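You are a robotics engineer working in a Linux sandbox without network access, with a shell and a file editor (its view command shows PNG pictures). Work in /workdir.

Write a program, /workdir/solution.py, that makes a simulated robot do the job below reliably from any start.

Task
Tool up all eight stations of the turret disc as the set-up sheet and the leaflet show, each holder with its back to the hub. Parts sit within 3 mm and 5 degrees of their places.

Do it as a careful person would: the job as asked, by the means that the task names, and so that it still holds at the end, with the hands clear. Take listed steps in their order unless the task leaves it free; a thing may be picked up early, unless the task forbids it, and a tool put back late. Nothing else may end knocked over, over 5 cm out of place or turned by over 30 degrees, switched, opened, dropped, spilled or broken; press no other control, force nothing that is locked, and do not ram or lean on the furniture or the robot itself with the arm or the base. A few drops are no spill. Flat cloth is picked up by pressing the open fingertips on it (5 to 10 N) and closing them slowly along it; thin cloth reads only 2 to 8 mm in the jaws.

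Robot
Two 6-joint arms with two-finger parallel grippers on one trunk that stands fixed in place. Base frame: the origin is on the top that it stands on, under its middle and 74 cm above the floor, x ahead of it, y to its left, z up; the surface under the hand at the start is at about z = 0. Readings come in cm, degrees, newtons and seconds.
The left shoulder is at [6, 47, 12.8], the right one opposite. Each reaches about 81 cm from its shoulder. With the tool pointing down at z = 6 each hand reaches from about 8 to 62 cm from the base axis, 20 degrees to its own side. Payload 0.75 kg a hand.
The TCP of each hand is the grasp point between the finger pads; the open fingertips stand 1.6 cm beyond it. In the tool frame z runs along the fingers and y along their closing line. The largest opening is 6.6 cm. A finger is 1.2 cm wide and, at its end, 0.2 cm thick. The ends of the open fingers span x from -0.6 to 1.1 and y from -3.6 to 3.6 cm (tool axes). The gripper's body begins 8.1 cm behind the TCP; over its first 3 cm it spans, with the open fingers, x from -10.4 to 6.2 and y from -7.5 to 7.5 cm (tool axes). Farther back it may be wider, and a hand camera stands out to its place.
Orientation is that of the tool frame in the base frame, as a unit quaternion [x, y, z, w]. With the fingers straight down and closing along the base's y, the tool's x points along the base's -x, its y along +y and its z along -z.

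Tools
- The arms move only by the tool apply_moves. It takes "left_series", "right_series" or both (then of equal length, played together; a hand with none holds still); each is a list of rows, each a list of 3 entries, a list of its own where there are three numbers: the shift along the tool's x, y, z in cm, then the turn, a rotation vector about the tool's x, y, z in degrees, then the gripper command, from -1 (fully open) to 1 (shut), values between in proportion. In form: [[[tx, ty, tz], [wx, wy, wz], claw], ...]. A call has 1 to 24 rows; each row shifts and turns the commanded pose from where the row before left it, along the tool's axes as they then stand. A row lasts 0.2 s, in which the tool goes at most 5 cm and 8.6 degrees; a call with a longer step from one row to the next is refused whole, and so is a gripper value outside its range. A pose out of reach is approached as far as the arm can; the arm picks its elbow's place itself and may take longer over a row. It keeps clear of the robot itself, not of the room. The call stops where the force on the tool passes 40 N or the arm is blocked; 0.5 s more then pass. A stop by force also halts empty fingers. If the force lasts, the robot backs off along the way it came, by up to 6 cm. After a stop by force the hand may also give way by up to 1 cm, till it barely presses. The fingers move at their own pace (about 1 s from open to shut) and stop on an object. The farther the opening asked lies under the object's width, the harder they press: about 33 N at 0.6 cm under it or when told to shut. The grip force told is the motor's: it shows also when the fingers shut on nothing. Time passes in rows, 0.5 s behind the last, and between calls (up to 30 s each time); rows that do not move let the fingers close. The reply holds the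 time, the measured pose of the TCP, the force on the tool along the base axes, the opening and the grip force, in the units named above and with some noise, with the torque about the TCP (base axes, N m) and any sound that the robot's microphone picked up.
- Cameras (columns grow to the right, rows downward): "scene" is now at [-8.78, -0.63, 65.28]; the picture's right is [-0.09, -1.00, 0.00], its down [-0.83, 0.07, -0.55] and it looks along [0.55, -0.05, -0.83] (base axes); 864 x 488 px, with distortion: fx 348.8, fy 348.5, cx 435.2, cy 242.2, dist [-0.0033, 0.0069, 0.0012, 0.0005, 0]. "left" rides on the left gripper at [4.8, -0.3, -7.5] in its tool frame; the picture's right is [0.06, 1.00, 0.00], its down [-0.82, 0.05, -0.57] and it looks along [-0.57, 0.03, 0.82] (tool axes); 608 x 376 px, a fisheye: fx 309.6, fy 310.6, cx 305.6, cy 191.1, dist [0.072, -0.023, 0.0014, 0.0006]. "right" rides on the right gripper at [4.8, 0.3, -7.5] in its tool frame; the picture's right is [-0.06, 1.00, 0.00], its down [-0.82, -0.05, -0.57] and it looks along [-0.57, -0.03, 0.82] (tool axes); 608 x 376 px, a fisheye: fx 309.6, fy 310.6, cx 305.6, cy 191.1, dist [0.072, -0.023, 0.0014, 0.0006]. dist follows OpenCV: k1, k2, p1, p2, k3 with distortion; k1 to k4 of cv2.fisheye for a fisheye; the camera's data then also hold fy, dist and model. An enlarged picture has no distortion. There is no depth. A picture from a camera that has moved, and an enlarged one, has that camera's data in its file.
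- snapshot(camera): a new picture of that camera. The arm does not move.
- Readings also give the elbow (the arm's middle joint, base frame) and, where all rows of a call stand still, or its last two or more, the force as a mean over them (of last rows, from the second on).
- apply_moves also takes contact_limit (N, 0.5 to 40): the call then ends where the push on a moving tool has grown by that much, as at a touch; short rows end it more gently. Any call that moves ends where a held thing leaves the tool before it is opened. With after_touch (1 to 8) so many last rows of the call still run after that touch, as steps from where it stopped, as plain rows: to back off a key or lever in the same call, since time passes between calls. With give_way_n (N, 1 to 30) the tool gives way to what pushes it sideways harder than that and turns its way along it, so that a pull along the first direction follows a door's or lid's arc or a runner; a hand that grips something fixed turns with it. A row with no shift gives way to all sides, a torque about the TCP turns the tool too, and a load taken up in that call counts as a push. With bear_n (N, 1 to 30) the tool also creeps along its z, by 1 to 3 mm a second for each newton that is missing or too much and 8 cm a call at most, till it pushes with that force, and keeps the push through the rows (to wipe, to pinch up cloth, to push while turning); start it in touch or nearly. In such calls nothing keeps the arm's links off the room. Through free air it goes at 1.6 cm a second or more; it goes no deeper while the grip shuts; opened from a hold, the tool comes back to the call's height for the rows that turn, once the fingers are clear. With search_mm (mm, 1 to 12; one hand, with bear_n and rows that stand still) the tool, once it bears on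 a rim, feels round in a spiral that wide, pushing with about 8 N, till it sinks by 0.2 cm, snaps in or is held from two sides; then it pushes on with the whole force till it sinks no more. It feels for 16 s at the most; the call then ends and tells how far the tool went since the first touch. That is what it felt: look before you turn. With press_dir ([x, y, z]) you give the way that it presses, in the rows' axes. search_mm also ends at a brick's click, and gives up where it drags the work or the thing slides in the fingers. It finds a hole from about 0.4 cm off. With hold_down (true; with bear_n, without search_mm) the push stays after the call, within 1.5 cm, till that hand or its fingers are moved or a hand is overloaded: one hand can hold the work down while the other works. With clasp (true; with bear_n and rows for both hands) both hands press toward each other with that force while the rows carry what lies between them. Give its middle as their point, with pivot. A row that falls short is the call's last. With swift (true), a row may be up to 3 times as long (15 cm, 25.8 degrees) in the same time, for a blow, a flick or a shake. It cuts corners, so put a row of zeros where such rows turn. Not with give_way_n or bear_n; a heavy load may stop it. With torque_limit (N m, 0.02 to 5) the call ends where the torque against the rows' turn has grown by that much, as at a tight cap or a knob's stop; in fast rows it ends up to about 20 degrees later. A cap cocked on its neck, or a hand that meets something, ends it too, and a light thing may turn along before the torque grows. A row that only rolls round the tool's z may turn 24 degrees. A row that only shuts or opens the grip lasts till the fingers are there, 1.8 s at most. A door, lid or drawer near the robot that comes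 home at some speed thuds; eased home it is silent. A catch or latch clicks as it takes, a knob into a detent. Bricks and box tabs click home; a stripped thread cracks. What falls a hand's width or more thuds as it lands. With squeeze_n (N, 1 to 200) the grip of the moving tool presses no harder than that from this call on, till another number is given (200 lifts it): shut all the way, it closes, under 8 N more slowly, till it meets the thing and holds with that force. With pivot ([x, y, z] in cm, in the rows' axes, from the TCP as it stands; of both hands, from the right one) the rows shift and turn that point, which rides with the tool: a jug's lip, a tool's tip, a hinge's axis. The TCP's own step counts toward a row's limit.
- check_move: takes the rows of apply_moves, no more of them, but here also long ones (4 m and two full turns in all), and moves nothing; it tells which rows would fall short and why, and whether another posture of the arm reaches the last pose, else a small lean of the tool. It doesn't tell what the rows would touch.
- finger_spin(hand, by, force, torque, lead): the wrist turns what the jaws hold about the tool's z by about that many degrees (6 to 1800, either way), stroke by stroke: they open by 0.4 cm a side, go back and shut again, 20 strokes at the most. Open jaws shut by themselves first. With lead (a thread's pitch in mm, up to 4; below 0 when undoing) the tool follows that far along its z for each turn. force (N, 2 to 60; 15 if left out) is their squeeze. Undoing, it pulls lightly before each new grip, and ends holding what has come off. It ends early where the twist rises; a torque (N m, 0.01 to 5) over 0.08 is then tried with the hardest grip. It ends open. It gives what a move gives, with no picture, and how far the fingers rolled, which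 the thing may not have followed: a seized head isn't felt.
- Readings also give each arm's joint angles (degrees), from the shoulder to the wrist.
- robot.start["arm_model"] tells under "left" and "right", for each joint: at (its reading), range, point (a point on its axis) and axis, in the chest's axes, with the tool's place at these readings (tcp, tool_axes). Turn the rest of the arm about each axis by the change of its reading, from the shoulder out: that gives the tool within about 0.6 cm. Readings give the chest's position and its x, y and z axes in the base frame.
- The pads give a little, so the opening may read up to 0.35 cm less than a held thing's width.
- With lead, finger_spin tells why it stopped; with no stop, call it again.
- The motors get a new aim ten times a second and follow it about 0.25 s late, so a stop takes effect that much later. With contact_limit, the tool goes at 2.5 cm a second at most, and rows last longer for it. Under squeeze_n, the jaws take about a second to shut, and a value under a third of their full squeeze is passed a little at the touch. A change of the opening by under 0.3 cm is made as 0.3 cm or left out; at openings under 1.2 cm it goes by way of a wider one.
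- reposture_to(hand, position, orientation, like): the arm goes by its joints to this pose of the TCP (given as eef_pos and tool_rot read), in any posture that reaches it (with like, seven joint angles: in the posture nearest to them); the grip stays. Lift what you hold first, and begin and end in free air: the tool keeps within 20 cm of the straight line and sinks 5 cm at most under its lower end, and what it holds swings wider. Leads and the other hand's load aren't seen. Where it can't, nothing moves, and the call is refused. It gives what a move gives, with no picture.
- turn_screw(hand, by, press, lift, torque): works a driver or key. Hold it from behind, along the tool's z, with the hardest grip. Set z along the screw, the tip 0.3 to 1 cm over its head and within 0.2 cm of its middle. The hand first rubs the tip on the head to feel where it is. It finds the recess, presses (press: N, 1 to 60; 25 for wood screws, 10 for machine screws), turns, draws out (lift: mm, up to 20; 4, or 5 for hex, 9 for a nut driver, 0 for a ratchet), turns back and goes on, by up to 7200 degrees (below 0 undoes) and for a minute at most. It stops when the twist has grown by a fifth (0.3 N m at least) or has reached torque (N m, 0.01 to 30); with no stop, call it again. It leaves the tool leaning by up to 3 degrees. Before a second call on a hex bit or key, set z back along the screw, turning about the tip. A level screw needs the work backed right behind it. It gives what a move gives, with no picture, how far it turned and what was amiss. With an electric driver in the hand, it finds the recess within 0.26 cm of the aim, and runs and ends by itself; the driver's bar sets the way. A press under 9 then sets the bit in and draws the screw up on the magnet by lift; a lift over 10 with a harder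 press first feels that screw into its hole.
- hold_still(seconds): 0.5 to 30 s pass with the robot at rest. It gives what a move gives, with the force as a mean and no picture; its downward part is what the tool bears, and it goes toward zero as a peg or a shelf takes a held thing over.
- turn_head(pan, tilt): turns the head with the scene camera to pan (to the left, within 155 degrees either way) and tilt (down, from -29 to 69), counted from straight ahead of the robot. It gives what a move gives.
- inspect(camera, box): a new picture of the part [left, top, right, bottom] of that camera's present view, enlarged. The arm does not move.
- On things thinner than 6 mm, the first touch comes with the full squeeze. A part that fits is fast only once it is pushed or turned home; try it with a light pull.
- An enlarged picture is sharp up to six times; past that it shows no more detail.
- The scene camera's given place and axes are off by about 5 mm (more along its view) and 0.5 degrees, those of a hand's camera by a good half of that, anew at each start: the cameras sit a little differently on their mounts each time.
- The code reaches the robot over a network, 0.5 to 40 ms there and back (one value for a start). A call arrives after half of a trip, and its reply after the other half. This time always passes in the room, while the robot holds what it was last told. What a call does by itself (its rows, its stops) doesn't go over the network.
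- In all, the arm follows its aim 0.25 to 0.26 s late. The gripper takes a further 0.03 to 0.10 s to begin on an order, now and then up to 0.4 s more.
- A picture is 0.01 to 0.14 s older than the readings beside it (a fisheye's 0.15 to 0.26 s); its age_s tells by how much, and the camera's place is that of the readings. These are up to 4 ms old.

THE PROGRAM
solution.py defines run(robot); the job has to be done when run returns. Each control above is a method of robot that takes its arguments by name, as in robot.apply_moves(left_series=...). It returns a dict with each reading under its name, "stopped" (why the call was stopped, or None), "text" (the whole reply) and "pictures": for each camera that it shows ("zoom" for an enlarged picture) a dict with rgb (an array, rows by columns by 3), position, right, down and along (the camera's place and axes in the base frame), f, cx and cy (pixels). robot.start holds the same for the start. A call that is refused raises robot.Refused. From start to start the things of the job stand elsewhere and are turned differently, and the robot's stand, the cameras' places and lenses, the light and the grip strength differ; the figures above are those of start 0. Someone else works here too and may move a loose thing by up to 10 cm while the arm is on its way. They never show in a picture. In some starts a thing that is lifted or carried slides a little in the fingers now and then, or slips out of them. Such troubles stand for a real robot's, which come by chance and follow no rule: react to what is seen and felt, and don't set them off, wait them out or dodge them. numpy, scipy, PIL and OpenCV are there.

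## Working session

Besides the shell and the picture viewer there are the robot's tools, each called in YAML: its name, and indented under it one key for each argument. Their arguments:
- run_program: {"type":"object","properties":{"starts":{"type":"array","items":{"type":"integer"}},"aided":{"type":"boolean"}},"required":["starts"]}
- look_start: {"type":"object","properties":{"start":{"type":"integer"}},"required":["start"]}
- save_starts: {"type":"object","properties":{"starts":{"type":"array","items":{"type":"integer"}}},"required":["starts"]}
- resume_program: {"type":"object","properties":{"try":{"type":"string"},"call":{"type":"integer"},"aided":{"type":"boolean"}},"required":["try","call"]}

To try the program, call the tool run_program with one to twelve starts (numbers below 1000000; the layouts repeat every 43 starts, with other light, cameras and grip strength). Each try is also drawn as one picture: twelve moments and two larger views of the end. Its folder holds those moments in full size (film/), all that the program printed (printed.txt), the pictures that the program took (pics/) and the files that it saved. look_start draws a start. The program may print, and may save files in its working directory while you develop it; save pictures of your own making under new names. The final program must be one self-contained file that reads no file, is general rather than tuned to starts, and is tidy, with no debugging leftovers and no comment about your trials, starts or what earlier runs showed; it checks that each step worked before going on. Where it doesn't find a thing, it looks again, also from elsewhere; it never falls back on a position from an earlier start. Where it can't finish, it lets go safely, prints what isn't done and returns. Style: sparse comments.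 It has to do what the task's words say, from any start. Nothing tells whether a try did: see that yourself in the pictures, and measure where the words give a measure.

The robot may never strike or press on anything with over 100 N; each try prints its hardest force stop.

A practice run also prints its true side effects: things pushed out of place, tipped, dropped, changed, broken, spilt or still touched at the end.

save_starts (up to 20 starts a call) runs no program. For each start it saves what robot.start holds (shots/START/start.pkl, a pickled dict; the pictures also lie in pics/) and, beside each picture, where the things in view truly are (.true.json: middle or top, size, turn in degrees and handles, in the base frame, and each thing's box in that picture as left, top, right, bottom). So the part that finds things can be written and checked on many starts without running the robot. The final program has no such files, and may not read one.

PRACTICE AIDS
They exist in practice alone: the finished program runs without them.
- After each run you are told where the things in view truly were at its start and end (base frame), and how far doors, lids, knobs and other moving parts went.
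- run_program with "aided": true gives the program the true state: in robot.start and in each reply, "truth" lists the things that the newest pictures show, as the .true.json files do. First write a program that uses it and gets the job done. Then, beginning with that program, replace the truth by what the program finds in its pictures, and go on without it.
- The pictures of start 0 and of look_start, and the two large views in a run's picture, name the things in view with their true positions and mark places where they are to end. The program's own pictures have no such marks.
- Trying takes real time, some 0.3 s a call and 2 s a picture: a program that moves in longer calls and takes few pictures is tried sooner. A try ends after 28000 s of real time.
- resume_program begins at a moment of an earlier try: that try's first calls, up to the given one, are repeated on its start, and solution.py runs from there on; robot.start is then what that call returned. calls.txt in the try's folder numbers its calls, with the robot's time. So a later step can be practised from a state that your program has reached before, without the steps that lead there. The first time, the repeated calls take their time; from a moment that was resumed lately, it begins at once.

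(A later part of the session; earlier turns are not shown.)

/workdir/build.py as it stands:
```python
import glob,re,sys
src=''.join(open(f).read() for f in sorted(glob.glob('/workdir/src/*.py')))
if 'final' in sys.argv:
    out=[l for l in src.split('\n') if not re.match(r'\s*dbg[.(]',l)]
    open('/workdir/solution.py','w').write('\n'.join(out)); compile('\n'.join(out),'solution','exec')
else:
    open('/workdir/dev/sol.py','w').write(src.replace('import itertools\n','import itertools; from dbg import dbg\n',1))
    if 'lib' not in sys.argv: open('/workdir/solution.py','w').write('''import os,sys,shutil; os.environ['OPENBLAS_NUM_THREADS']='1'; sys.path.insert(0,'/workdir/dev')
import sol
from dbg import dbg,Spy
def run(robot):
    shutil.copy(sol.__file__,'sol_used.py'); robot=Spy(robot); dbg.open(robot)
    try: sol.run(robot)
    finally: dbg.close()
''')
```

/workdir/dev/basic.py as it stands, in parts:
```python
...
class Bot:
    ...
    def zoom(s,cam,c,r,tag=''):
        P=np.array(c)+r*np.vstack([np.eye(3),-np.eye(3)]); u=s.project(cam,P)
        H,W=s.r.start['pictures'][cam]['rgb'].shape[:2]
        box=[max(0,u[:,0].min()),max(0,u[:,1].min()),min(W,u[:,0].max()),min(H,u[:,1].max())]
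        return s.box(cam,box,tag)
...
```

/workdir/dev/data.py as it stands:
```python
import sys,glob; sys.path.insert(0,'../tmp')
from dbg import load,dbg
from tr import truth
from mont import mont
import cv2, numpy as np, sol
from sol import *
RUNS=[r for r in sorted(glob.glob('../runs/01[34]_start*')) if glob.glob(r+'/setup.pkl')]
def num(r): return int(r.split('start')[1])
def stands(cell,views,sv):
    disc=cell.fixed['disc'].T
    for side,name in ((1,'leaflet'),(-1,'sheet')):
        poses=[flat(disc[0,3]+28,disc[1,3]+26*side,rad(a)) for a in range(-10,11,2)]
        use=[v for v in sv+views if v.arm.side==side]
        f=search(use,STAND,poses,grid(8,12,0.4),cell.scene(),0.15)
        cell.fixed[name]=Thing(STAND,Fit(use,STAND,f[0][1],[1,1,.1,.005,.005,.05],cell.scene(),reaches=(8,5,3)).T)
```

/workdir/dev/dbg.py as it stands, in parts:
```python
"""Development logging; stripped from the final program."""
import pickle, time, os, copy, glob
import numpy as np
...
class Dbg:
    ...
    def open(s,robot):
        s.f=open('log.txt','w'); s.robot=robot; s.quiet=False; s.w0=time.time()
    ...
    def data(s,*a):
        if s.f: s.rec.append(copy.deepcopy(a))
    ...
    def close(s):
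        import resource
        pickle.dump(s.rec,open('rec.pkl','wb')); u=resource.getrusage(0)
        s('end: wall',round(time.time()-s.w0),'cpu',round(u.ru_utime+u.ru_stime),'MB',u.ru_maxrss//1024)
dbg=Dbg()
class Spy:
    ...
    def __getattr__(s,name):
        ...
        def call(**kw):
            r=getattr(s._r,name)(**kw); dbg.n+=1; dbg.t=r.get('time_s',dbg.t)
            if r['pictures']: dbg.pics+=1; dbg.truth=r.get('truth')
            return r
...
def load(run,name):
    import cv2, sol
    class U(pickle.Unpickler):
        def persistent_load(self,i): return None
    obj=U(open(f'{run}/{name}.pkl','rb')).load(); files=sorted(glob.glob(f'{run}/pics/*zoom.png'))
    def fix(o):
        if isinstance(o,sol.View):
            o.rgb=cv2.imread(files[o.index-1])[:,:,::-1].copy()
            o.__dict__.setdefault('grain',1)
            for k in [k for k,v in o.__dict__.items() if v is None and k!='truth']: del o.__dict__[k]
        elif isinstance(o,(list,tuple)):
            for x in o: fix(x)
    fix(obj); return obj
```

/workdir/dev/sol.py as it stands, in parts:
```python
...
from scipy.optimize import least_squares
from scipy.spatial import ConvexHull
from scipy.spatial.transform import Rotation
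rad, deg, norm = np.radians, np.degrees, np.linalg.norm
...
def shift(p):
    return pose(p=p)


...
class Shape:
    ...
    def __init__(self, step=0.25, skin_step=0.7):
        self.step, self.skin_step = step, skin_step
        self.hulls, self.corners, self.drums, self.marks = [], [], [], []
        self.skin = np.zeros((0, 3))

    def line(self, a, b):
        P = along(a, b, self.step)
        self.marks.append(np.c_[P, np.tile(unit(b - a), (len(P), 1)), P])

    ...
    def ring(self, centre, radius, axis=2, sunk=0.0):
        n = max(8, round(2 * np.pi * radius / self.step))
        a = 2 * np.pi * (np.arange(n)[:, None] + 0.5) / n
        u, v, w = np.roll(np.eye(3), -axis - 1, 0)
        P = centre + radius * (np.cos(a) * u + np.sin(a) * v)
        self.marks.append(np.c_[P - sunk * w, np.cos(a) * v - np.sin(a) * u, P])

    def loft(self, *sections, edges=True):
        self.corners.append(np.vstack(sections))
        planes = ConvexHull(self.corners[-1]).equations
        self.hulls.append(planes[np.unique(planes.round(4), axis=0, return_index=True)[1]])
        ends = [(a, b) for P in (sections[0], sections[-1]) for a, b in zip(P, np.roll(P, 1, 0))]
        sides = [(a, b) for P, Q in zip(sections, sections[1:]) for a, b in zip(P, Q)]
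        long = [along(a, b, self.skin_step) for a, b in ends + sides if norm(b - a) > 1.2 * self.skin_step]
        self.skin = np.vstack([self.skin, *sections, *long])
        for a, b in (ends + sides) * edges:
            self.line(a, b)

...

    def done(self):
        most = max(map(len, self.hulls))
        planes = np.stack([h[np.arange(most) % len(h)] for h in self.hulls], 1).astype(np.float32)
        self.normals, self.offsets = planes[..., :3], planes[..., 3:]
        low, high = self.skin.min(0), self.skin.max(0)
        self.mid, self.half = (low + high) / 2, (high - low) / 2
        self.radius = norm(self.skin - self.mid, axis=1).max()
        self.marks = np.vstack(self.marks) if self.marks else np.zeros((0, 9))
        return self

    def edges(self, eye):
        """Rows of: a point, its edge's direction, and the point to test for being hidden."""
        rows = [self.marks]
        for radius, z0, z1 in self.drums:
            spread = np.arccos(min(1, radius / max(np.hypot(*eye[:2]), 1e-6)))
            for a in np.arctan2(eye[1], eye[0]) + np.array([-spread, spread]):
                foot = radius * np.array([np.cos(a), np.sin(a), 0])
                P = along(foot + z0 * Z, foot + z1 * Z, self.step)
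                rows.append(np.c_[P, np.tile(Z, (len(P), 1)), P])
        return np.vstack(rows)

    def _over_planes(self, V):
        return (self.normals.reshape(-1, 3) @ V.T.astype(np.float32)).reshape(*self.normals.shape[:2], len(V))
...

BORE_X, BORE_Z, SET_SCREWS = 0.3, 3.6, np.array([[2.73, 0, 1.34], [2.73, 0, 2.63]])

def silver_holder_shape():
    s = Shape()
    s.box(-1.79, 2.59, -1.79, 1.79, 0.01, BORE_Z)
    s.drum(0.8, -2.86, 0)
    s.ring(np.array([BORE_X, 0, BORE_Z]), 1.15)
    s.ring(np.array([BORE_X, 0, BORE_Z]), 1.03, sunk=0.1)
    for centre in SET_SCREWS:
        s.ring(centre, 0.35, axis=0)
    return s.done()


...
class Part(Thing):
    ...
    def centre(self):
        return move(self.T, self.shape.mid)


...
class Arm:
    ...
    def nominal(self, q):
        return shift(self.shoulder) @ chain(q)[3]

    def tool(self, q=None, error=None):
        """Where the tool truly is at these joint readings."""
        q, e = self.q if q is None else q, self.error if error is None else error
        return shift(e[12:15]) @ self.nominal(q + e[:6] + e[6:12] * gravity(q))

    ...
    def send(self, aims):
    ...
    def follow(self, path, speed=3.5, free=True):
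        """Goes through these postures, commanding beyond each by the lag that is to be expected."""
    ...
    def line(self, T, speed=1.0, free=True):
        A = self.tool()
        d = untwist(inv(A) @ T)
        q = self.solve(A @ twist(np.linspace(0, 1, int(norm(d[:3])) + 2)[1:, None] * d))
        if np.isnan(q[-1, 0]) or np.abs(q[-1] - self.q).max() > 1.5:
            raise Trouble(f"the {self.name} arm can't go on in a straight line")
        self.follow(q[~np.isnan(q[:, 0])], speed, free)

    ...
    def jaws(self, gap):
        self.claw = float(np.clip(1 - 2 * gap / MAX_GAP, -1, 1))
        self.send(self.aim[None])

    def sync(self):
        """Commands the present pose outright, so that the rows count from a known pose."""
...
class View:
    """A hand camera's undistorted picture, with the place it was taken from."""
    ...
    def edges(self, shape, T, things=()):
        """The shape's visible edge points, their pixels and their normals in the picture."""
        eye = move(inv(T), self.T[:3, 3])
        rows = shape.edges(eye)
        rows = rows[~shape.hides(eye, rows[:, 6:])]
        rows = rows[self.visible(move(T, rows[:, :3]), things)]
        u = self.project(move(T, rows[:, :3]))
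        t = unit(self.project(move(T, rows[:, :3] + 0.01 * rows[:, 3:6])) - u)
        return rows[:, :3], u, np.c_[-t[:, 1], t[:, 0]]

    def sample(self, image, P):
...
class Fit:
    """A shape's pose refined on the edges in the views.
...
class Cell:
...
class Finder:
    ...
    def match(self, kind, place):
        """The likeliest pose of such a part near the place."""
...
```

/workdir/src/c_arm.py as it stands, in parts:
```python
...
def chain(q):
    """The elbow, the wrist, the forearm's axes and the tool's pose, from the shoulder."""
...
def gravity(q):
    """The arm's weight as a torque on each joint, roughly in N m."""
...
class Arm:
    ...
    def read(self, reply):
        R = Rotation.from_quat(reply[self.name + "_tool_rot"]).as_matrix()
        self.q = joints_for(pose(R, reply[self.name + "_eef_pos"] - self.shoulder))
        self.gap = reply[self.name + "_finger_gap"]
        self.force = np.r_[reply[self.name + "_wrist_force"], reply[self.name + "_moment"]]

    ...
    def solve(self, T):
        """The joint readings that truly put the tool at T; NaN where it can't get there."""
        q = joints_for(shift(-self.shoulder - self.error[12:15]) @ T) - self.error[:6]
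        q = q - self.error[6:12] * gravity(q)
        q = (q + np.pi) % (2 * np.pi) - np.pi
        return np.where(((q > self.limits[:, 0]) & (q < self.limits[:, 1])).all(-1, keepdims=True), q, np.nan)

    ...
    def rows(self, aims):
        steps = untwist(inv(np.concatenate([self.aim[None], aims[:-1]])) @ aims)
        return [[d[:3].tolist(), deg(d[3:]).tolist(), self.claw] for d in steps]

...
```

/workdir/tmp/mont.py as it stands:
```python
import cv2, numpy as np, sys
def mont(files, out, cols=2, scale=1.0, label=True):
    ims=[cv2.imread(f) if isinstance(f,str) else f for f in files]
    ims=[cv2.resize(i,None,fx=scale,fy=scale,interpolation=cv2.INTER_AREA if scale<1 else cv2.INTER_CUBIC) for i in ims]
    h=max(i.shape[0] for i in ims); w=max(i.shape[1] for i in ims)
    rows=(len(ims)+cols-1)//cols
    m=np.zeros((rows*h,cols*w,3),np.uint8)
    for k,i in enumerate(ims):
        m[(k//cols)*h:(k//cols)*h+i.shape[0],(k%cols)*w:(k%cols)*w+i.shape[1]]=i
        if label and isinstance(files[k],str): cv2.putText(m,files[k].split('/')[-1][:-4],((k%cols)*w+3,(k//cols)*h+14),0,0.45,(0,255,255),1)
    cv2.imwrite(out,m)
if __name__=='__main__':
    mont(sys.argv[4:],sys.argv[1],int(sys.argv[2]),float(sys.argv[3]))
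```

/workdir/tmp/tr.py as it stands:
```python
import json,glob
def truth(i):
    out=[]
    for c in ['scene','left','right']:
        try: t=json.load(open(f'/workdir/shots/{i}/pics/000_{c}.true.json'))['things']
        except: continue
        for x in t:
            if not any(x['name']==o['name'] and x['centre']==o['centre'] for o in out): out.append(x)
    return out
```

run_program:
  starts: [0,5]

```text
start 0: the program ran to its end; ended at 58 s after 44 calls; force stops 0; side effects: none; picture: runs/020_start0/film.png
truly, at the start (base frame, cm): black turning holder middle [7.6, 22.1, 1.8], turned -159.0 degrees; black turning holder middle [30.0, 18.0, 3.6], turned -90.0 degrees; black turning holder middle [45.4, 26.8, 1.3], turned -84.0 degrees; silver boring holder middle [8.1, 33.1, 3.3], turned -87.0 degrees; silver boring holder middle [30.0, 29.1, 3.9], turned -90.0 degrees; silver boring holder middle [37.0, 29.1, 3.9], turned -90.0 degrees; red station stopper middle [28.9, -56.4, 2.4], turned 138.0 degrees; red station stopper middle [39.8, -35.0, 2.4], turned 64.0 degrees; brass sleeve middle [4.5, -19.8, 1.9], turned -5.0 degrees; brass sleeve middle [14.0, -26.9, 1.9], turned 56.0 degrees; gold spot drill middle [25.5, -39.0, 4.3], turned -90.0 degrees; long reamer middle [32.5, -39.0, 6.2], turned -90.0 degrees; thick black drill middle [32.5, -45.0, 5.7], turned -90.0 degrees; leaflet middle [61.4, 25.2, 13.3], turned -93.0 degrees; set-up sheet middle [57.6, -27.5, 13.3], turned -96.0 degrees
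truly, at the end (base frame, cm): black turning holder middle [7.6, 22.1, 1.8], turned -159.0 degrees; black turning holder middle [30.0, 18.0, 3.6], turned -90.0 degrees; black turning holder middle [45.4, 26.8, 1.3], turned -84.0 degrees; silver boring holder middle [8.1, 33.1, 3.3], turned -87.0 degrees; silver boring holder middle [30.0, 29.1, 3.9], turned -90.0 degrees; silver boring holder middle [37.0, 29.1, 3.9], turned -90.0 degrees; red station stopper middle [28.9, -56.4, 2.4], turned 138.0 degrees; red station stopper middle [39.8, -35.0, 2.4], turned 64.0 degrees; brass sleeve middle [4.5, -19.8, 1.9], turned -5.0 degrees; brass sleeve middle [14.0, -26.9, 1.9], turned 56.0 degrees; gold spot drill middle [25.5, -39.0, 4.3], turned -90.0 degrees; long reamer middle [32.5, -39.0, 6.2], turned -90.0 degrees; thick black drill middle [32.5, -45.0, 5.7], turned -90.0 degrees; leaflet middle [61.4, 25.2, 13.3], turned -93.0 degrees; set-up sheet middle [57.6, -27.5, 13.3], turned -96.0 degrees

start 5: the program ran to its end; ended at 60 s after 44 calls; force stops 0; side effects: none; picture: runs/020_start5/film.png
truly, at the start (base frame, cm): black turning holder middle [31.8, 52.1, 1.8], turned 126.0 degrees; black turning holder middle [35.0, 23.0, 3.6], turned -90.0 degrees; black turning holder middle [49.1, 30.6, 1.8], turned -86.0 degrees; silver boring holder middle [6.2, 26.4, 3.3], turned 58.0 degrees; silver boring holder middle [35.0, 34.1, 3.9], turned -90.0 degrees; silver boring holder middle [42.0, 34.1, 3.9], turned -90.0 degrees; red station stopper middle [16.8, -17.4, 2.4], turned -125.0 degrees; red station stopper middle [24.0, -14.6, 2.4], turned -2.0 degrees; brass sleeve middle [50.6, 15.1, 1.9], turned 174.0 degrees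; brass sleeve middle [21.6, -27.4, 1.9], turned -67.0 degrees; gold spot drill middle [30.5, -34.0, 4.3], turned -90.0 degrees; long reamer middle [37.5, -34.0, 6.2], turned -90.0 degrees; thick black drill middle [37.5, -40.0, 5.7], turned -90.0 degrees; leaflet middle [67.0, 23.4, 13.3], turned -92.0 degrees; set-up sheet middle [60.9, -23.8, 13.3], turned -89.0 degrees
truly, at the end (base frame, cm): black turning holder middle [31.8, 52.1, 1.8], turned 126.0 degrees; black turning holder middle [35.0, 23.0, 3.6], turned -90.0 degrees; black turning holder middle [49.1, 30.6, 1.8], turned -86.0 degrees; silver boring holder middle [6.2, 26.4, 3.3], turned 58.0 degrees; silver boring holder middle [35.0, 34.1, 3.9], turned -90.0 degrees; silver boring holder middle [42.0, 34.1, 3.9], turned -90.0 degrees; red station stopper middle [16.8, -17.4, 2.4], turned -125.0 degrees; red station stopper middle [24.0, -14.6, 2.4], turned -2.0 degrees; brass sleeve middle [50.6, 15.1, 1.9], turned 174.0 degrees; brass sleeve middle [21.6, -27.4, 1.9], turned -67.0 degrees; gold spot drill middle [30.5, -34.0, 4.3], turned -90.0 degrees; long reamer middle [37.5, -34.0, 6.2], turned -90.0 degrees; thick black drill middle [37.5, -40.0, 5.7], turned -90.0 degrees; leaflet middle [67.0, 23.4, 13.3], turned -92.0 degrees
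```

```bash
cd /workdir/dev; cat > t_k.py <<'EOF'
from data import *
import pickle
def jac(q):
    T=chain(q)[3]; J=np.zeros((6,6))
    for j in range(6):
        d=q.copy(); d[j]+=1e-5; U=chain(d)[3]
        J[:3,j]=(U[:3,3]-T[:3,3])/1e-5/100; J[3:,j]=Rotation.from_matrix(U[:3,:3]@T[:3,:3].T).as_rotvec()/1e-5
    return J
if __name__=='__main__':
 for run in sys.argv[1:]:
  rec=[r for r in pickle.load(open(f'../runs/{run}/rec.pkl','rb')) if r[0]=='follow' and r[1]=='left']
  q=np.array([r[6] for r in rec]); d=deg(q-np.array([r[4] for r in rec])); tau=np.array([jac(r[6]).T@r[7] for r in rec]); way=np.array([r[5] for r in rec]); g=gravity(q)
  for j in range(6):
    A=np.c_[d[:,j],np.ones(len(q)),g[:,j]]; x=np.linalg.lstsq(A,tau[:,j],rcond=None)[0]
    A2=np.c_[A,way[:,j]]; x2=np.linalg.lstsq(A2,tau[:,j],rcond=None)[0]
    print(run,j,x,np.std(A@x-tau[:,j]).round(3),x2,np.std(A2@x2-tau[:,j]).round(3),'sd tau',tau[:,j].std().round(2),'sd d',d[:,j].std().round(2))
EOF
python3 t_k.py 020_start0 020_start5; grep creep ../runs/020_start0/log.txt | cut -c1-150
```

```text
020_start0 0 [ 0.55 -0.06  0.  ] 0.179 [ 0.21 -0.06  0.   -0.06] 0.174 sd tau 0.2 sd d 0.15
020_start0 1 [ 0.93  1.3  -0.32] 0.552 [ 1.29  1.29 -0.37  0.19] 0.55 sd tau 0.74 sd d 0.53
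020_start0 2 [ 3.14 31.18 -8.82] 0.734 [ 1.72 33.82 -9.34 -0.58] 0.706 sd tau 1.35 sd d 0.36
020_start0 3 [ 0.4  -0.02  1.05] 0.12 [ 0.33 -0.02  0.39 -0.02] 0.119 sd tau 0.13 sd d 0.15
020_start0 4 [-0.34 -0.07  4.53] 0.74 [-0.1  -0.07  4.84  0.07] 0.739 sd tau 0.77 sd d 0.24
020_start0 5 [ 0.06 -0.    0.  ] 0.027 [ 0.05 -0.    0.   -0.  ] 0.026 sd tau 0.03 sd d 0.18
020_start5 0 [ 0.64 -0.08  0.  ] 0.194 [ 0.36 -0.07  0.   -0.05] 0.193 sd tau 0.22 sd d 0.18
020_start5 1 [ 0.69  6.49 -0.99] 0.744 [ 0.35  6.41 -0.93 -0.26] 0.742 sd tau 0.91 sd d 0.74
020_start5 2 [  3.12 111.93 -30.29] 1.047 [  3.01 110.23 -29.83  -0.05] 1.047 sd tau 1.46 sd d 0.33
020_start5 3 [ 0.32 -0.01  0.19] 0.103 [ 0.04 -0.01 -0.41 -0.06] 0.097 sd tau 0.12 sd d 0.18
020_start5 4 [-1.33 -0.19  5.96] 1.049 [-1.   -0.21  7.05  0.18] 1.038 sd tau 1.11 sd d 0.23
020_start5 5 [ 0.07 -0.    0.  ] 0.025 [ 0.   -0.    0.   -0.02] 0.024 sd tau 0.03 sd d 0.22
[  13 c12 p0] creep 0.5 [-0.02 -0.04  0.04  0.   -0.12 -0.02] [-1. -1.  1.  1. -1. -1.] [4.4  0.3  3.9  0.08 0.25 0.02]
[  14 c13 p0] creep 1 [-0.02 -0.05  0.04  0.   -0.1  -0.02] [-1. -1.  1.  1. -1. -1.] [ 4.1  -0.6   3.6   0.04  0.24  0.02]
[  18 c14 p0] creep 3 [ 0.05 -0.07  0.06 -0.12 -0.1   0.03] [-1. -1.  1.  1. -1. -1.] [ 4.8  -0.7   0.9   0.08  0.22  0.  ]
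[  26 c22 p0] creep 0.5 [-0.   -0.02  0.02 -0.   -0.   -0.  ] [-1. -1.  1.  1. -1. -1.] [ 7.3  -0.2   5.   -0.06  0.23 -0.01]
[  27 c23 p0] creep 1 [-0.02 -0.04  0.04  0.   -0.   -0.02] [-1. -1.  1.  1. -1. -1.] [ 7.1  -0.1   3.8  -0.02  0.22 -0.04]
[  31 c24 p0] creep 3 [-0.02 -0.08  0.11  0.   -0.03 -0.02] [-1. -1.  1.  1. -1. -1.] [ 5.7  -0.1   2.8  -0.04  0.19  0.  ]
[  39 c32 p0] creep 0.5 [ 0.02  0.02 -0.08 -0.    0.06  0.02] [ 1. -1. -1.  1.  1. -1.] [ 1.    0.   -3.7  -0.05 -0.19 -0.03]
[  41 c33 p0] creep 1 [ 0.04 -0.03 -0.12 -0.    0.04  0.04] [ 1. -1. -1.  1.  1. -1.] [ 1.7   0.5  -2.8  -0.06 -0.18 -0.01]
[  44 c34 p0] creep 3 [-0.02 -0.1  -0.16  0.12  0.03  0.02] [ 1. -1. -1.  1.  1. -1.] [ 1.9   0.5  -2.   -0.05 -0.15 -0.04]
[  53 c42 p0] creep 0.5 [ 0.    0.05  0.02 -0.    0.05  0.  ] [-1.  1.  1.  1.  1.  1.] [ 0.1   0.2   1.8   0.03 -0.24 -0.01]
[  54 c43 p0] creep 1 [-0.02  0.12 -0.02 -0.    0.14 -0.02] [-1.  1.  1.  1.  1.  1.] [ 0.6  -0.1   1.2   0.03 -0.2   0.01]
[  58 c44 p0] creep 3 [ 0.11  0.12  0.06 -0.13  0.15  0.07] [-1.  1.  1.  1.  1.  1.] [-0.4  -0.3   0.5   0.05 -0.17  0.01]
```

```bash
cd /workdir/dev; cat > t_k2.py <<'EOF'
from t_k import *
for run in sys.argv[1:]:
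  rec=[r for r in pickle.load(open(f'../runs/{run}/rec.pkl','rb')) if r[0]=='follow' and r[1]=='left']
  for L in (0,0.03,0.1,0.2,0.3,0.5,1):
   for damp in (0,0.02,0.05,0.1):
    A=[];b=[]
    for r in rec:
        _,name,start,goal,cmd,way,q,force,free=r[:9]; J=jac(q); J[3:]*=L
        M=(np.linalg.solve(J@J.T+(damp**2+1e-12)*np.eye(6),J))[:3]
        A.append(np.c_[M*deg(q-cmd),(M*gravity(q))[:,1:3]]); b.append(force[:3])
    A=np.vstack(A); b=np.concatenate(b); x=np.linalg.lstsq(A,b,rcond=None)[0]
    if np.std(A@x-b)<0.55*b.std(): print(run,L,damp,'K',x,'rms',np.std(A@x-b).round(2),b.std().round(2))
EOF
python3 t_k2.py 020_start0 020_start5 019_start0
```

```text
020_start0 0.03 0 K [ 0.49  1.58  1.88 -9.37  0.59 -0.24 -0.13 -0.24] rms 1.45 3.16
020_start0 0.03 0.02 K [ 0.59  2.32  2.64  1.04  2.21 -0.36 -0.24 -0.37] rms 1.43 3.16
020_start0 0.1 0 K [ 0.49  1.58  1.88 -9.37  0.59 -0.24 -0.13 -0.24] rms 1.45 3.16
020_start0 0.1 0.02 K [ 0.44  1.7   2.01 -6.76  0.76 -0.37 -0.15 -0.26] rms 1.43 3.16
020_start0 0.1 0.05 K [ 0.56  2.19  2.55  1.18  1.74 -0.34 -0.22 -0.35] rms 1.41 3.16
020_start0 0.1 0.1 K [ 0.71  2.57  3.76  0.95  2.16 -0.54 -0.27 -0.53] rms 1.65 3.16
020_start0 0.2 0 K [ 0.49  1.58  1.88 -9.37  0.59 -0.24 -0.13 -0.24] rms 1.45 3.16
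020_start0 0.2 0.02 K [ 0.48  1.63  1.94 -9.74  0.65 -0.28 -0.14 -0.24] rms 1.44 3.16
020_start0 0.2 0.05 K [ 0.46  1.87  2.24 -3.51  0.96 -0.39 -0.17 -0.29] rms 1.42 3.16
020_start0 0.2 0.1 K [ 0.62  2.47  3.15  1.29  2.07 -0.38 -0.25 -0.44] rms 1.42 3.16
020_start0 0.3 0 K [ 0.49  1.58  1.88 -9.37  0.59 -0.24 -0.13 -0.24] rms 1.45 3.16
020_start0 0.3 0.02 K [ 0.49  1.61  1.93 -9.65  0.63 -0.26 -0.13 -0.24] rms 1.45 3.16
020_start0 0.3 0.05 K [ 0.47  1.79  2.17 -8.97  0.82 -0.36 -0.16 -0.28] rms 1.43 3.16
020_start0 0.3 0.1 K [ 0.55  2.3   2.97  0.01  1.56 -0.41 -0.23 -0.4 ] rms 1.41 3.16
020_start0 0.5 0 K [ 0.49  1.58  1.88 -9.37  0.59 -0.24 -0.13 -0.24] rms 1.45 3.16
020_start0 0.5 0.02 K [ 0.49  1.61  1.92 -9.54  0.62 -0.25 -0.13 -0.24] rms 1.45 3.16
020_start0 0.5 0.05 K [  0.5    1.75   2.14 -10.19   0.75  -0.29  -0.15  -0.27] rms 1.43 3.16
020_start0 0.5 0.1 K [ 0.52  2.18  2.87 -8.22  1.26 -0.43 -0.21 -0.38] rms 1.41 3.16
020_start0 1 0 K [ 0.49  1.58  1.88 -9.37  0.59 -0.24 -0.13 -0.24] rms 1.45 3.16
020_start0 1 0.02 K [ 0.5   1.6   1.92 -9.48  0.61 -0.25 -0.13 -0.24] rms 1.45 3.16
020_start0 1 0.05 K [  0.51   1.73   2.12 -10.02   0.73  -0.26  -0.15  -0.27] rms 1.43 3.16
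020_start0 1 0.1 K [  0.57   2.13   2.82 -11.81   1.14  -0.33  -0.2   -0.37] rms 1.41 3.16
```

```bash
cd /workdir/dev; cat > t_k3.py <<'EOF'
from t_k import *
from scipy.optimize import least_squares
for run in sys.argv[1:]:
  rec=pickle.load(open(f'../runs/{run}/rec.pkl','rb')); held=None; rows=[]
  for r in rec:
    if r[0]=='view':
        if r[1]=='held': held=r[3]
        if r[1]=='seat' or (r[1]=='loose' and r[3]==held): held=None
    if r[0]=='follow' and r[1]=='left' and r[8]:
        _,name,start,goal,cmd,way,q,force,free=r[:9]
        rows.append((q,deg(cmd-q),way,(held=='left')*(jac(q).T@[0,0,1,0,0,0]),np.abs(q-start)))
  q,lag,way,t,tr=map(np.array,zip(*rows)); g=gravity(q)
  for j in range(6):
    ok=tr[:,j]>rad(0.25)
    A=np.c_[np.ones(len(q)),g[:,j],way[:,j],way[:,j]*np.abs(g[:,j]),t[:,j],way[:,j]*np.abs(t[:,j])][ok]
    x=least_squares(lambda x:np.r_[A@x-lag[ok,j],0.01*x],np.zeros(6),loss='cauchy',f_scale=0.1).x
    print(run,j,ok.sum(),x,np.median(np.abs(A@x-lag[ok,j])).round(3))
EOF
python3 t_k3.py 019_start0 019_start30
```

```text
019_start0 0 97 [-0.    0.    0.15  0.    0.    0.  ] 0.166
019_start0 1 199 [-0.15 -0.09  0.21  0.08  0.55 -0.02] 0.109
019_start0 2 366 [ 2.22 -0.93  0.18  0.05  0.91 -0.22] 0.229
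019_start0 3 293 [-0.01 -0.1   0.07  0.87  3.79 -4.22] 0.128
019_start0 4 373 [ 0.08 -0.54  0.14  0.45 -6.66 -2.76] 0.172
019_start0 5 357 [-0.33  0.   -0.03  0.    0.    0.  ] 0.185
019_start30 0 59 [0.18 0.   0.15 0.   0.   0.  ] 0.104
019_start30 1 89 [ 0.01 -0.16  0.22  0.06  0.87  0.22] 0.094
019_start30 2 173 [-1.1   0.16 -0.22  0.21 -0.52 -0.8 ] 0.133
019_start30 3 151 [-0.03 -0.26  0.08  0.86  4.16 -3.74] 0.096
019_start30 4 192 [-0.22  0.82 -0.01  1.12 11.77 -2.41] 0.164
019_start30 5 188 [ 0.01  0.   -0.04  0.    0.    0.  ] 0.141
```

```bash
cd /workdir; cat > solution.py <<'EOF'
import os,sys,pickle; os.environ['OPENBLAS_NUM_THREADS']='1'; sys.path.insert(0,'/workdir/dev')
from sol import *
from dbg import dbg,Spy
def run(robot):
    robot=Spy(robot); dbg.open(robot); s=pickle.load(open('/workdir/shots/0/start.pkl','rb')); dbg(list(robot.start))
    robot.start={**s,**{k:v for k,v in robot.start.items() if k!='pictures'}}
    cell=Cell(robot); rng=np.random.default_rng(1); arm=cell.arms[0]; arm.claw=1.0; arm.sync(); home=arm.q.copy()
    up=arm.solve(shift([-10,0,17])@arm.tool()); arm.follow([arm.solve(shift([0,0,8])@arm.tool()),up])
    Q=rad([[-35,-5,95,0,80,0],[-35,-10,115,0,25,90],[-35,-15,110,70,60,0],[-35,-15,110,-70,60,60],[-45,25,55,0,60,0],[-45,15,70,80,80,-60],[-30,-40,140,0,20,0]])
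    for loaded in (1,0):
        for k,q in enumerate(Q):
            if arm.tool(q)[2,3]<19: dbg('skip',k); continue
            arm.follow([q])
            for w in (1,-1,1,-1):
                arm.send(arm.nominal(q+rad(w*np.array([1.3,2.2,2.2,2.2,2.2,2.2]))*np.array([0,.5,1,1,1,1])[:,None]))
                dbg.data('k',loaded,k,w,q+rad(w*np.array([1.3,2.2,2.2,2.2,2.2,2.2])),arm.q,arm.force,arm.gap)
                arm.send(arm.nominal(q+rad(w*np.array([1.3,2.2,2.2,2.2,2.2,2.2]))*np.array([.5,0])[:,None]))
        if loaded:
            arm.follow([up,arm.solve(shift([0,0,8])@arm.tool(home)),home]); arm.line(shift([0,0,-3.6])@arm.tool()); arm.jaws(5.2); arm.line(shift([0,0,10])@arm.tool()); arm.follow([up]); arm.jaws(3.5)
    dbg.close()
EOF
```

```text
(no output)
```

resume_program:
  try: "019_start0"
  call: 129
  aided: true

```text
start 0: the program ran to its end; ended at 423 s after 134 calls; force stops 0; side effects: none; picture: runs/021_start0/film.png
truly, at the start (base frame, cm): black turning holder middle [7.6, 22.1, 1.8], turned -159.0 degrees; black turning holder middle [30.0, 18.0, 3.6], turned -90.0 degrees; black turning holder middle [45.4, 26.8, 1.3], turned -84.0 degrees; silver boring holder middle [8.1, 33.1, 3.3], turned -87.0 degrees; silver boring holder middle [30.0, 29.1, 3.9], turned -90.0 degrees; silver boring holder middle [37.0, 29.1, 3.9], turned -90.0 degrees; red station stopper middle [28.9, -56.4, 2.4], turned 138.0 degrees; red station stopper middle [39.8, -35.0, 2.4], turned 64.0 degrees; brass sleeve middle [4.5, -19.8, 1.9], turned -5.0 degrees; brass sleeve middle [14.0, -26.9, 1.9], turned 56.0 degrees; gold spot drill middle [25.5, -39.0, 4.3], turned -90.0 degrees; long reamer middle [32.5, -39.0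, 6.2], turned -90.0 degrees; thick black drill middle [32.5, -45.0, 5.7], turned -90.0 degrees; leaflet middle [61.4, 25.2, 13.3], turned -93.0 degrees; set-up sheet middle [57.6, -27.5, 13.3], turned -96.0 degrees
truly, at the end (base frame, cm): black turning holder middle [7.6, 22.1, 1.8], turned -159.0 degrees; black turning holder middle [30.0, 18.0, 3.6], turned -90.0 degrees; black turning holder middle [45.3, 27.0, 1.3], turned -84.0 degrees; silver boring holder middle [8.1, 33.1, 3.3], turned -87.0 degrees; silver boring holder middle [30.0, 29.1, 3.9], turned -90.0 degrees; silver boring holder middle [37.0, 29.1, 3.9], turned -90.0 degrees; red station stopper middle [28.9, -56.4, 2.4], turned 138.0 degrees; red station stopper middle [39.8, -35.0, 2.4], turned 64.0 degrees; brass sleeve middle [4.5, -19.8, 1.9], turned -5.0 degrees; brass sleeve middle [14.0, -26.9, 1.9], turned 56.0 degrees; gold spot drill middle [25.5, -39.0, 4.3], turned -90.0 degrees; long reamer middle [32.5, -39.0, 6.2], turned -90.0 degrees; thick black drill middle [32.5, -45.0, 5.7], turned -90.0 degrees; leaflet middle [61.4, 25.2, 13.3], turned -93.0 degrees; set-up sheet middle [57.6, -27.5, 13.3], turned -96.0 degrees
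```

```bash
cd /workdir/dev; head -3 ../runs/021_start0/log.txt | cut -c1-500; cat > t_k4.py <<'EOF'
from t_k import *
rec=[r for r in pickle.load(open('../runs/021_start0/rec.pkl','rb')) if r[0]=='k']
D={}
for _,l,k,w,cmd,q,f,gap in rec: D.setdefault((k,l,w),[]).append((deg(cmd-q),q,f))
for k in range(7):
    if (k,1,1) not in D: continue
    m=lambda l,w:np.mean([d[0] for d in D[k,l,w]],0)
    q=np.mean([d[1] for w in (1,-1) for d in D[k,1,w]],0); t=jac(q).T@[0,0,1,0,0,0]
    b=[(m(l,1)+m(l,-1))/2 for l in (0,1)]; f=[(m(l,1)-m(l,-1))/2 for l in (0,1)]
    F=[np.mean([d[2][2] for w in (1,-1) for d in D[k,l,w]]) for l in (0,1)]
    print(k,'t',t,'g',gravity(q),'\n  b0',b[0],'db',b[1]-b[0],'\n  f0',f[0],'df',f[1]-f[0],'dF',round(F[1]-F[0],1))
EOF
python3 t_k4.py | sed 's/  */ /g'
```

```text
[   0 c0 p0] ['stopped', 'text', 'time_s', 'left_eef_pos', 'left_tool_rot', 'left_wrist_force', 'left_moment', 'left_finger_gap', 'left_grasp_force', 'left_joint angles', 'left_elbow', 'right_eef_pos', 'right_tool_rot', 'right_wrist_force', 'right_moment', 'right_finger_gap', 'right_grasp_force', 'right_joint angles', 'right_elbow', "left joints allow a turn about the tool's z of", 'chest position', 'chest axes', 'head pan, tilt', 'truth', 'pictures', 'arm_model']
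[ 423 c134 p0] end: wall 217 cpu 1 MB 98
0 t [ 0. -0.37 -0.33 0. -0.03 0. ] g [ 0. 4.79 3.93 -0. 0.11 0. ] 
 b0 [-0.12 -0.76 -0.28 -0. -0.12 -0.2 ] db [ 0.16 -0.29 -0.42 -0.06 -0.06 0.31] 
 f0 [0.13 0.51 0.42 0.16 0.25 0.18] df [ 0.07 0.16 -0.01 -0.08 -0.02 0.07] dF -4.4
1 t [ 0. -0.45 -0.43 0. -0.15 0. ] g [ 0. 4.5 4.24 -0. 0.59 0. ] 
 b0 [-0.08 -0.7 -0.2 0.25 -0.47 -0.35] db [ 0.1 -0.34 -1.02 -0.45 0.3 0.41] 
 f0 [ 0.09 0.46 0.42 0.27 0.35 -0.09] df [-0.1 0.25 -0.13 0.07 0.03 -0.29] dF -3.9
2 t [ 0. -0.37 -0.39 0.16 -0.01 0. ] g [ 0. 3.82 4.16 -0.64 0.06 0. ] 
 b0 [-0.24 -0.62 -0.27 0.37 0.22 -0.36] db [ 0.26 -0.3 -0.54 0.58 -0.4 0.27] 
 f0 [0.21 0.48 0.31 0.06 0.32 0.25] df [-0.05 0.09 0.01 0.05 -0.13 -0.07] dF -4.1
3 t [ 0. -0.37 -0.39 -0.16 -0.02 0. ] g [0. 3.82 4.16 0.64 0.06 0. ] 
 b0 [-0.25 -0.51 -0.34 -0.43 -0.24 0.05] db [ 0.24 -0.43 -0.38 -0.66 0.08 0.12] 
 f0 [0.2 0.43 0.37 0.15 0.36 0.08] df [-0.06 0.07 0.14 0.02 -0.23 0.06] dF -5.1
4 t [ 0. -0.61 -0.42 -0. -0.12 0. ] g [0. 8.43 4.27 0. 0.48 0. ] 
 b0 [-0.27 -1.29 0.02 0.01 -0.52 -0.27] db [ 0.19 -0.43 -0.93 0.06 0.07 0.22] 
 f0 [0.01 0.83 0.13 0.09 0.33 0.11] df [-0.11 0.11 0.25 0.2 -0.04 -0.19] dF -4.2
5 t [ 0. -0.48 -0.34 0.19 -0.02 0. ] g [ 0. 7.1 3.96 -0.77 0.06 0. ] 
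 b0 [-0.27 -1.01 -0.02 0.55 0.22 -0.52] db [ 0.22 -0.35 -0.98 0.49 -0.2 0.58] 
 f0 [0.13 0.63 0.49 0.18 0.22 0.06] df [-0.03 0.14 0.09 0.2 -0.04 -0.11] dF -4.2
6 t [ 0. -0.32 -0.46 -0. -0.17 0. ] g [0. 1.21 4.42 0. 0.67 0. ] 
 b0 [-1.03 -0.31 -0.25 2.37 -0.41 -2.79] db [ 1.11 -0.22 -0.69 -2.28 -0.17 2.62] 
 f0 [ 0.16 0.39 0.31 -0.35 0.22 0.32] df [-0.08 0.04 0.11 0.67 0.04 -0.55] dF -4.4
```

```bash
cd /workdir; python3 - <<'EOF'
s=open('dev/dbg.py').read()
s=s.replace('''            if r['pictures']: dbg.pics+=1''','''            for l in r['text'].split('\\n'):
                if l.strip() and not re.match(r'(left|right)[_ ](eef|tool_rot|wrist|moment|finger|grasp|joint|elbow)|time_s|chest|head pan',l) and name not in('inspect','check_move'): dbg('      NOTE',name,l[:300])
            if r['pictures']: dbg.pics+=1''').replace('import pickle,','import re, pickle,')
open('dev/dbg.py','w').write(s)
s=open('solution.py').read()
s=s.replace("arm.follow([up]); arm.jaws(3.5)","arm.follow([up]); arm.jaws(3.5); q0=arm.q; T=arm.aim; arm.read(robot.reposture_to(hand='left',position=T[:3,3].tolist(),orientation=Rotation.from_matrix(T[:3,:3]).as_quat().tolist())); dbg('resync',deg(arm.q-q0))")
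s=s.replace("(1,-1,1,-1)","(1,-1)")
open('solution.py','w').write(s)
EOF
```

```text
(no output)
```

resume_program:
  try: "019_start0"
  call: 129
  aided: true

```text
start 0: the program ran to its end; ended at 348 s after 79 calls; force stops 0; side effects: none; picture: runs/022_start0/film.png
truly, at the start (base frame, cm): black turning holder middle [7.6, 22.1, 1.8], turned -159.0 degrees; black turning holder middle [30.0, 18.0, 3.6], turned -90.0 degrees; black turning holder middle [45.4, 26.8, 1.3], turned -84.0 degrees; silver boring holder middle [8.1, 33.1, 3.3], turned -87.0 degrees; silver boring holder middle [30.0, 29.1, 3.9], turned -90.0 degrees; silver boring holder middle [37.0, 29.1, 3.9], turned -90.0 degrees; red station stopper middle [28.9, -56.4, 2.4], turned 138.0 degrees; red station stopper middle [39.8, -35.0, 2.4], turned 64.0 degrees; brass sleeve middle [4.5, -19.8, 1.9], turned -5.0 degrees; brass sleeve middle [14.0, -26.9, 1.9], turned 56.0 degrees; gold spot drill middle [25.5, -39.0, 4.3], turned -90.0 degrees; long reamer middle [32.5, -39.0, 6.2], turned -90.0 degrees; thick black drill middle [32.5, -45.0, 5.7], turned -90.0 degrees; leaflet middle [61.4, 25.2, 13.3], turned -93.0 degrees; set-up sheet middle [57.6, -27.5, 13.3], turned -96.0 degrees
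truly, at the end (base frame, cm): black turning holder middle [7.6, 22.1, 1.8], turned -159.0 degrees; black turning holder middle [30.0, 18.0, 3.6], turned -90.0 degrees; black turning holder middle [45.2, 27.1, 1.3], turned -84.0 degrees; silver boring holder middle [8.1, 33.1, 3.3], turned -87.0 degrees; silver boring holder middle [30.0, 29.1, 3.9], turned -90.0 degrees; silver boring holder middle [37.0, 29.1, 3.9], turned -90.0 degrees; red station stopper middle [28.9, -56.4, 2.4], turned 138.0 degrees; red station stopper middle [39.8, -35.0, 2.4], turned 64.0 degrees; brass sleeve middle [4.5, -19.8, 1.9], turned -5.0 degrees; brass sleeve middle [14.0, -26.9, 1.9], turned 56.0 degrees; gold spot drill middle [25.5, -39.0, 4.3], turned -90.0 degrees; long reamer middle [32.5, -39.0, 6.2], turned -90.0 degrees; thick black drill middle [32.5, -45.0, 5.7], turned -90.0 degrees; leaflet middle [61.4, 25.2, 13.3], turned -93.0 degrees; set-up sheet middle [57.6, -27.5, 13.3], turned -96.0 degrees
```

```bash
cd /workdir/dev; tail -n +2 ../runs/022_start0/log.txt | cut -c1-330 | awk '{k=$0; sub(/^\[[^]]*\]/,"",k); if(k!=p) print; p=k}' | head -20; sed -i 's/021_start0/022_start0/' t_k4.py; python3 t_k4.py | sed 's/  */ /g'
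```

```text
[ 213 c4 p0]       NOTE apply_moves left_mean force: [-0.35, -0.26, -2.09]
[ 213 c4 p0]       NOTE apply_moves right_mean force: [0.61, -0.06, 0.36]
[ 216 c6 p0]       NOTE apply_moves left_mean force: [2.22, -0.91, -7.17]
[ 216 c6 p0]       NOTE apply_moves right_mean force: [0.26, -0.03, -0.06]
[ 222 c9 p0]       NOTE apply_moves left_mean force: [-0.86, 0.38, -2.48]
[ 222 c9 p0]       NOTE apply_moves right_mean force: [0.32, 0.24, 0.27]
[ 225 c11 p0]       NOTE apply_moves left_mean force: [1.37, -1.64, -8.15]
[ 225 c11 p0]       NOTE apply_moves right_mean force: [0.62, 0.14, 0.24]
[ 231 c14 p0]       NOTE apply_moves left_mean force: [0.14, 0.24, -1.57]
[ 231 c14 p0]       NOTE apply_moves right_mean force: [0.14, 0.0, 0.31]
[ 234 c16 p0]       NOTE apply_moves left_mean force: [0.94, -1.46, -8.08]
[ 234 c16 p0]       NOTE apply_moves right_mean force: [0.17, 0.26, 0.07]
[ 241 c19 p0]       NOTE apply_moves left_mean force: [-0.75, -1.01, -1.96]
[ 241 c19 p0]       NOTE apply_moves right_mean force: [0.33, 0.04, 0.27]
[ 244 c21 p0]       NOTE apply_moves left_mean force: [1.93, -0.34, -7.72]
[ 244 c21 p0]       NOTE apply_moves right_mean force: [0.36, 0.13, 0.06]
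[ 249 c24 p0]       NOTE apply_moves left_mean force: [-1.96, 2.23, -3.38]
[ 249 c24 p0]       NOTE apply_moves right_mean force: [0.34, -0.03, 0.05]
[ 252 c26 p0]       NOTE apply_moves left_mean force: [2.55, -2.85, -7.28]
[ 252 c26 p0]       NOTE apply_moves right_mean force: [0.14, -0.07, -0.18]
0 t [ 0. -0.37 -0.33 0. -0.03 0. ] g [ 0. 4.8 3.93 -0. 0.11 0. ] 
 b0 [-0.07 -0.79 -0.41 0.23 0.05 -0.12] db [ 0.07 -0.35 -0.27 -0.24 -0.13 -0.08] 
 f0 [ 0.17 0.58 0.3 -0.01 0.48 0.1 ] df [ 0.07 0.15 0.03 0.2 -0.15 0.12] dF -4.5
1 t [ 0. -0.45 -0.43 0. -0.15 0. ] g [ 0. 4.52 4.23 -0. 0.58 0. ] 
 b0 [-0.04 -0.68 -0.58 -0.05 -0.03 -0.08] db [ 0.02 -0.5 -0.49 -0.21 -0.33 0.19] 
 f0 [ 0.02 0.57 0.25 0.27 0.26 -0.28] df [ 0.07 0.13 -0.12 -0.39 0.23 0.51] dF -6.5
2 t [ 0. -0.37 -0.39 0.16 -0.01 0. ] g [ 0. 3.81 4.16 -0.64 0.06 0. ] 
 b0 [-0.06 -0.49 -0.76 0.05 -0.06 0.15] db [ 0.06 -0.36 -0.31 0.72 0.15 -0.18] 
 f0 [ 0.16 0.42 0.48 0.21 0.21 -0.05] df [ 0.12 0.22 -0.18 -0.11 -0.08 0.38] dF -4.8
3 t [ 0. -0.37 -0.39 -0.16 -0.01 0. ] g [0. 3.83 4.16 0.64 0.06 0. ] 
 b0 [ 0.08 -0.64 -0.62 -0.28 0.1 -0.11] db [ 0.08 -0.32 -0.21 -0.5 -0.08 0.06] 
 f0 [0.05 0.42 0.41 0.09 0.02 0.01] df [ 0.08 0.23 -0.01 0.16 0.19 0.05] dF -3.6
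4 t [ 0. -0.61 -0.42 -0. -0.12 0. ] g [0. 8.45 4.26 0. 0.47 0. ] 
 b0 [ 0.14 -1.22 -0.24 -0.28 -0.4 0.15] db [-0.16 -0.73 -0.13 0.29 -0.58 -0.29] 
 f0 [ 0.07 0.71 0.12 0.18 0.32 -0.07] df [-0.19 0.11 0.26 0.05 -0.1 0.12] dF -4.8
5 t [ 0. -0.48 -0.34 0.19 -0.02 0. ] g [ 0. 7.12 3.96 -0.77 0.07 0. ] 
 b0 [-0.06 -1.14 -0.27 0.28 -0. -0.1 ] db [ 0.09 -0.49 -0.08 1.01 -0.29 -0.23] 
 f0 [0.15 0.7 0.34 0.15 0.22 0.27] df [-0.1 0.13 -0.11 -0.05 0.02 -0.02] dF -5.0
6 t [ 0. -0.32 -0.46 -0. -0.17 0. ] g [0. 1.22 4.42 0.01 0.67 0. ] 
 b0 [-0.19 -0.4 -0.68 0.8 0.13 -0.89] db [-0.23 -0.17 -0.24 0.4 -0.58 -0.42] 
 f0 [ 0.38 0.37 0.22 -0.75 0.19 0.97] df [-0.38 0.08 -0.06 1.23 0.33 -1.42] dF -3.8
```

```bash
cd /workdir/dev; sed -i 's/(eef|tool_rot|wrist|moment|finger|grasp|joint|elbow)/(eef|tool_rot|wrist|moment|finger|grasp|joint|elbow|mean)/' dbg.py; grep -v 'mean ' ../runs/022_start0/log.txt | tail -n +2 | cut -c1-330 | head; python3 - <<'EOF'
import pickle
s=pickle.load(open('/workdir/shots/0/start.pkl','rb')); print(s['text'][:1500])
EOF
```

```text
[ 286 c44 p0] resync [ 0.   -0.03  0.03  0.   -0.01  0.  ]
[ 348 c79 p0] end: wall 97 cpu 1 MB 98
time_s: 0.0
left_eef_pos: [39.7, 47.05, 28.8]
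left_tool_rot: [-0.001, 1.0, -0.001, -0.006]
left_wrist_force: [-0.1, 0.8, -0.3]
left_moment: [0.04, 0.0, 0.05]
left_finger_gap: 6.61
left_grasp_force: 0.0
left_joint angles: [-0.2, -2.8, 0.0, 81.7, 0.1, 101.8, -0.1]
left_elbow: [10.49, 47.0, 43.11]
right_eef_pos: [25.39, -37.21, 29.4]
right_tool_rot: [0.001, 1.0, -0.003, -0.004]
right_wrist_force: [-0.1, 0.0, -0.5]
right_moment: [0.0, -0.03, 0.0]
right_finger_gap: 6.61
right_grasp_force: 0.1
right_joint angles: [26.9, -25.0, 0.0, 101.7, 0.0, 103.9, 26.8]
right_elbow: [-0.49, -50.31, 42.5]
chest position: [-0.01, 0.02, 12.82]
chest axes: [[1.0, -0.0002, 0.0], [0.0002, 1.0, 0.0], [0.0, 0.0, 1.0]]
head pan, tilt: [-5.0, 56.5]
```

```bash
cd /workdir; python3 - <<'EOF'
s=open('src/d_vision.py').read()
s=s.replace('''        return rows[:, :3], u, np.c_[-t[:, 1], t[:, 0]]
''','''        n = np.c_[-t[:, 1], t[:, 0]]
        if len(u) > 1:
            # Two edges that nearly coincide would both claim the same line in the picture: the nearer one stays.
            away = norm(rows[:, :3] - eye, axis=1)
            spacing = self.f * shape.step / away.mean()
            i, j = cKDTree(u).query_pairs(0.6 * spacing + 3, output_type="ndarray").T
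            double = ((np.abs((t[i] * t[j]).sum(1)) > 0.95) & (np.abs(((u[i] - u[j]) * n[i]).sum(1)) < 2 + self.grain)
                      & (norm(rows[i, :3] - rows[j, :3], axis=1) > 2.5 * shape.step))
            single = np.ones(len(u), bool)
            single[np.where(away[i] > away[j], i, j)[double]] = False
            rows, u, n = rows[single], u[single], n[single]
        return rows[:, :3], u, n
''')
open('src/d_vision.py','w').write(s)
s=open('src/a_geometry.py').read()
s=s.replace("import ConvexHull","import ConvexHull, cKDTree")
s=s.replace("self.hulls, self.corners, self.drums, self.marks = [], [], [], []","self.hulls, self.drums, self.bores, self.marks = [], [], [], []")
s=s.replace('''        self.corners.append(np.vstack(sections))
        planes = ConvexHull(self.corners[-1]).equations''','''        planes = ConvexHull(np.vstack(sections)).equations''')
s=s.replace('''    def done(self):''','''    def bore(self, centre, radius, depth):
        self.ring(centre, radius, sunk=0.1)
        self.ring(centre, radius, sunk=depth)
        self.bores.append((centre, radius, self.marks.pop()))

    def done(self):''')
s=s.replace('''        return np.vstack(rows)

    def _over''','''        for centre, radius, floor in self.bores:
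            if eye[2] > centre[2]:
                through = eye + (floor[:, :3] - eye) * (eye[2] - centre[2]) / (eye[2] - floor[:, 2:3])
                rows.append(np.c_[floor[:, :6], through][norm(through - centre, axis=1) < radius - 0.08])
        return np.vstack(rows)

    def _over''')
open('src/a_geometry.py','w').write(s)
s=open('src/b_models.py').read()
s=s.replace("s.ring(np.array([BORE_X, 0, BORE_Z]), 1.03, sunk=0.1)","s.bore(np.array([BORE_X, 0, BORE_Z]), 1.03, BORE_DEPTH)")
s=s.replace("BORE_X, BORE_Z, SET_SCREWS = 0.3, 3.6, np","BORE_X, BORE_Z, BORE_DEPTH = 0.3, 3.6, 3.0\nSET_SCREWS = np")
open('src/b_models.py','w').write(s)
EOF
grep -n corners src/*.py; python3 build.py lib; cd dev; cat > replay.py <<'EOF'
from data import *
import pickle
def views(run,labels):
    run='../runs/'+run; cell,=load(run,'setup'); files=sorted(glob.glob(f'{run}/pics/*zoom.png'))
    for r in pickle.load(open(run+'/rec.pkl','rb')):
        if r[0]=='view' and r[1] in labels:
            _,label,index,name,q,gap,T,f,c,grain,Ts=r[:11]; arm=cell.arms[name=='right']; arm.gap=gap
            v=View(dict(rgb=cv2.imread(files[index-1])[:,:,::-1].copy(),f=f,cx=c[0],cy=c[1]),arm,q,10); v.grain=grain; v.index=index; v.label=label
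            v.kinds=r[11] if len(r)>11 else None
            yield cell,v,Ts
def overlay(v,*items,size=400):
    k=size/v.size.max(); im=cv2.resize(v.rgb[:,:,::-1],None,fx=k,fy=k,interpolation=cv2.INTER_AREA)
    for (shape,T),c in zip(items,((0,255,0),(0,255,255),(255,0,255))):
        for p in v.edges(shape,T)[1]: cv2.circle(im,tuple(int(x) for x in ((p+.5)*k-.5).round()),1,c,-1)
    cv2.putText(im,str(v.index),(3,14),0,0.5,(0,255,255),1)
    return im
EOF
cat > t_bore.py <<'EOF'
from replay import *
import sol
V=[(v,Ts) for cell,v,Ts in views('019_start0',('held',)) if v.index in(99,101,105,59,60)]
for depth in (2.4,2.6,2.8,3.0,3.2,3.4):
    sol.BORE_DEPTH=depth; sh=sol.silver_holder_shape(); out=[]
    for v,Ts in V:
        tool=v.arm.tool(v.q); f=Fit([v],sh,Ts[0],[0.3,0.1,0.3,0.04,0.12,0.04],[],tool); out.append(f'{f.score:.2f}/{f.count}')
    print(depth,*out)
EOF
python3 t_bore.py
```

```text
2.4 0.13/153 0.15/165 0.44/126 0.07/120 0.68/118
2.6 0.12/153 0.16/161 0.43/126 0.07/122 0.70/118
2.8 0.12/151 0.16/161 0.44/126 0.07/125 0.72/117
3.0 0.12/150 0.15/160 0.44/126 0.07/127 0.78/116
3.2 0.13/148 0.16/158 0.45/126 0.07/127 0.77/117
3.4 0.13/147 0.16/158 0.44/125 0.07/124 0.75/118
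```

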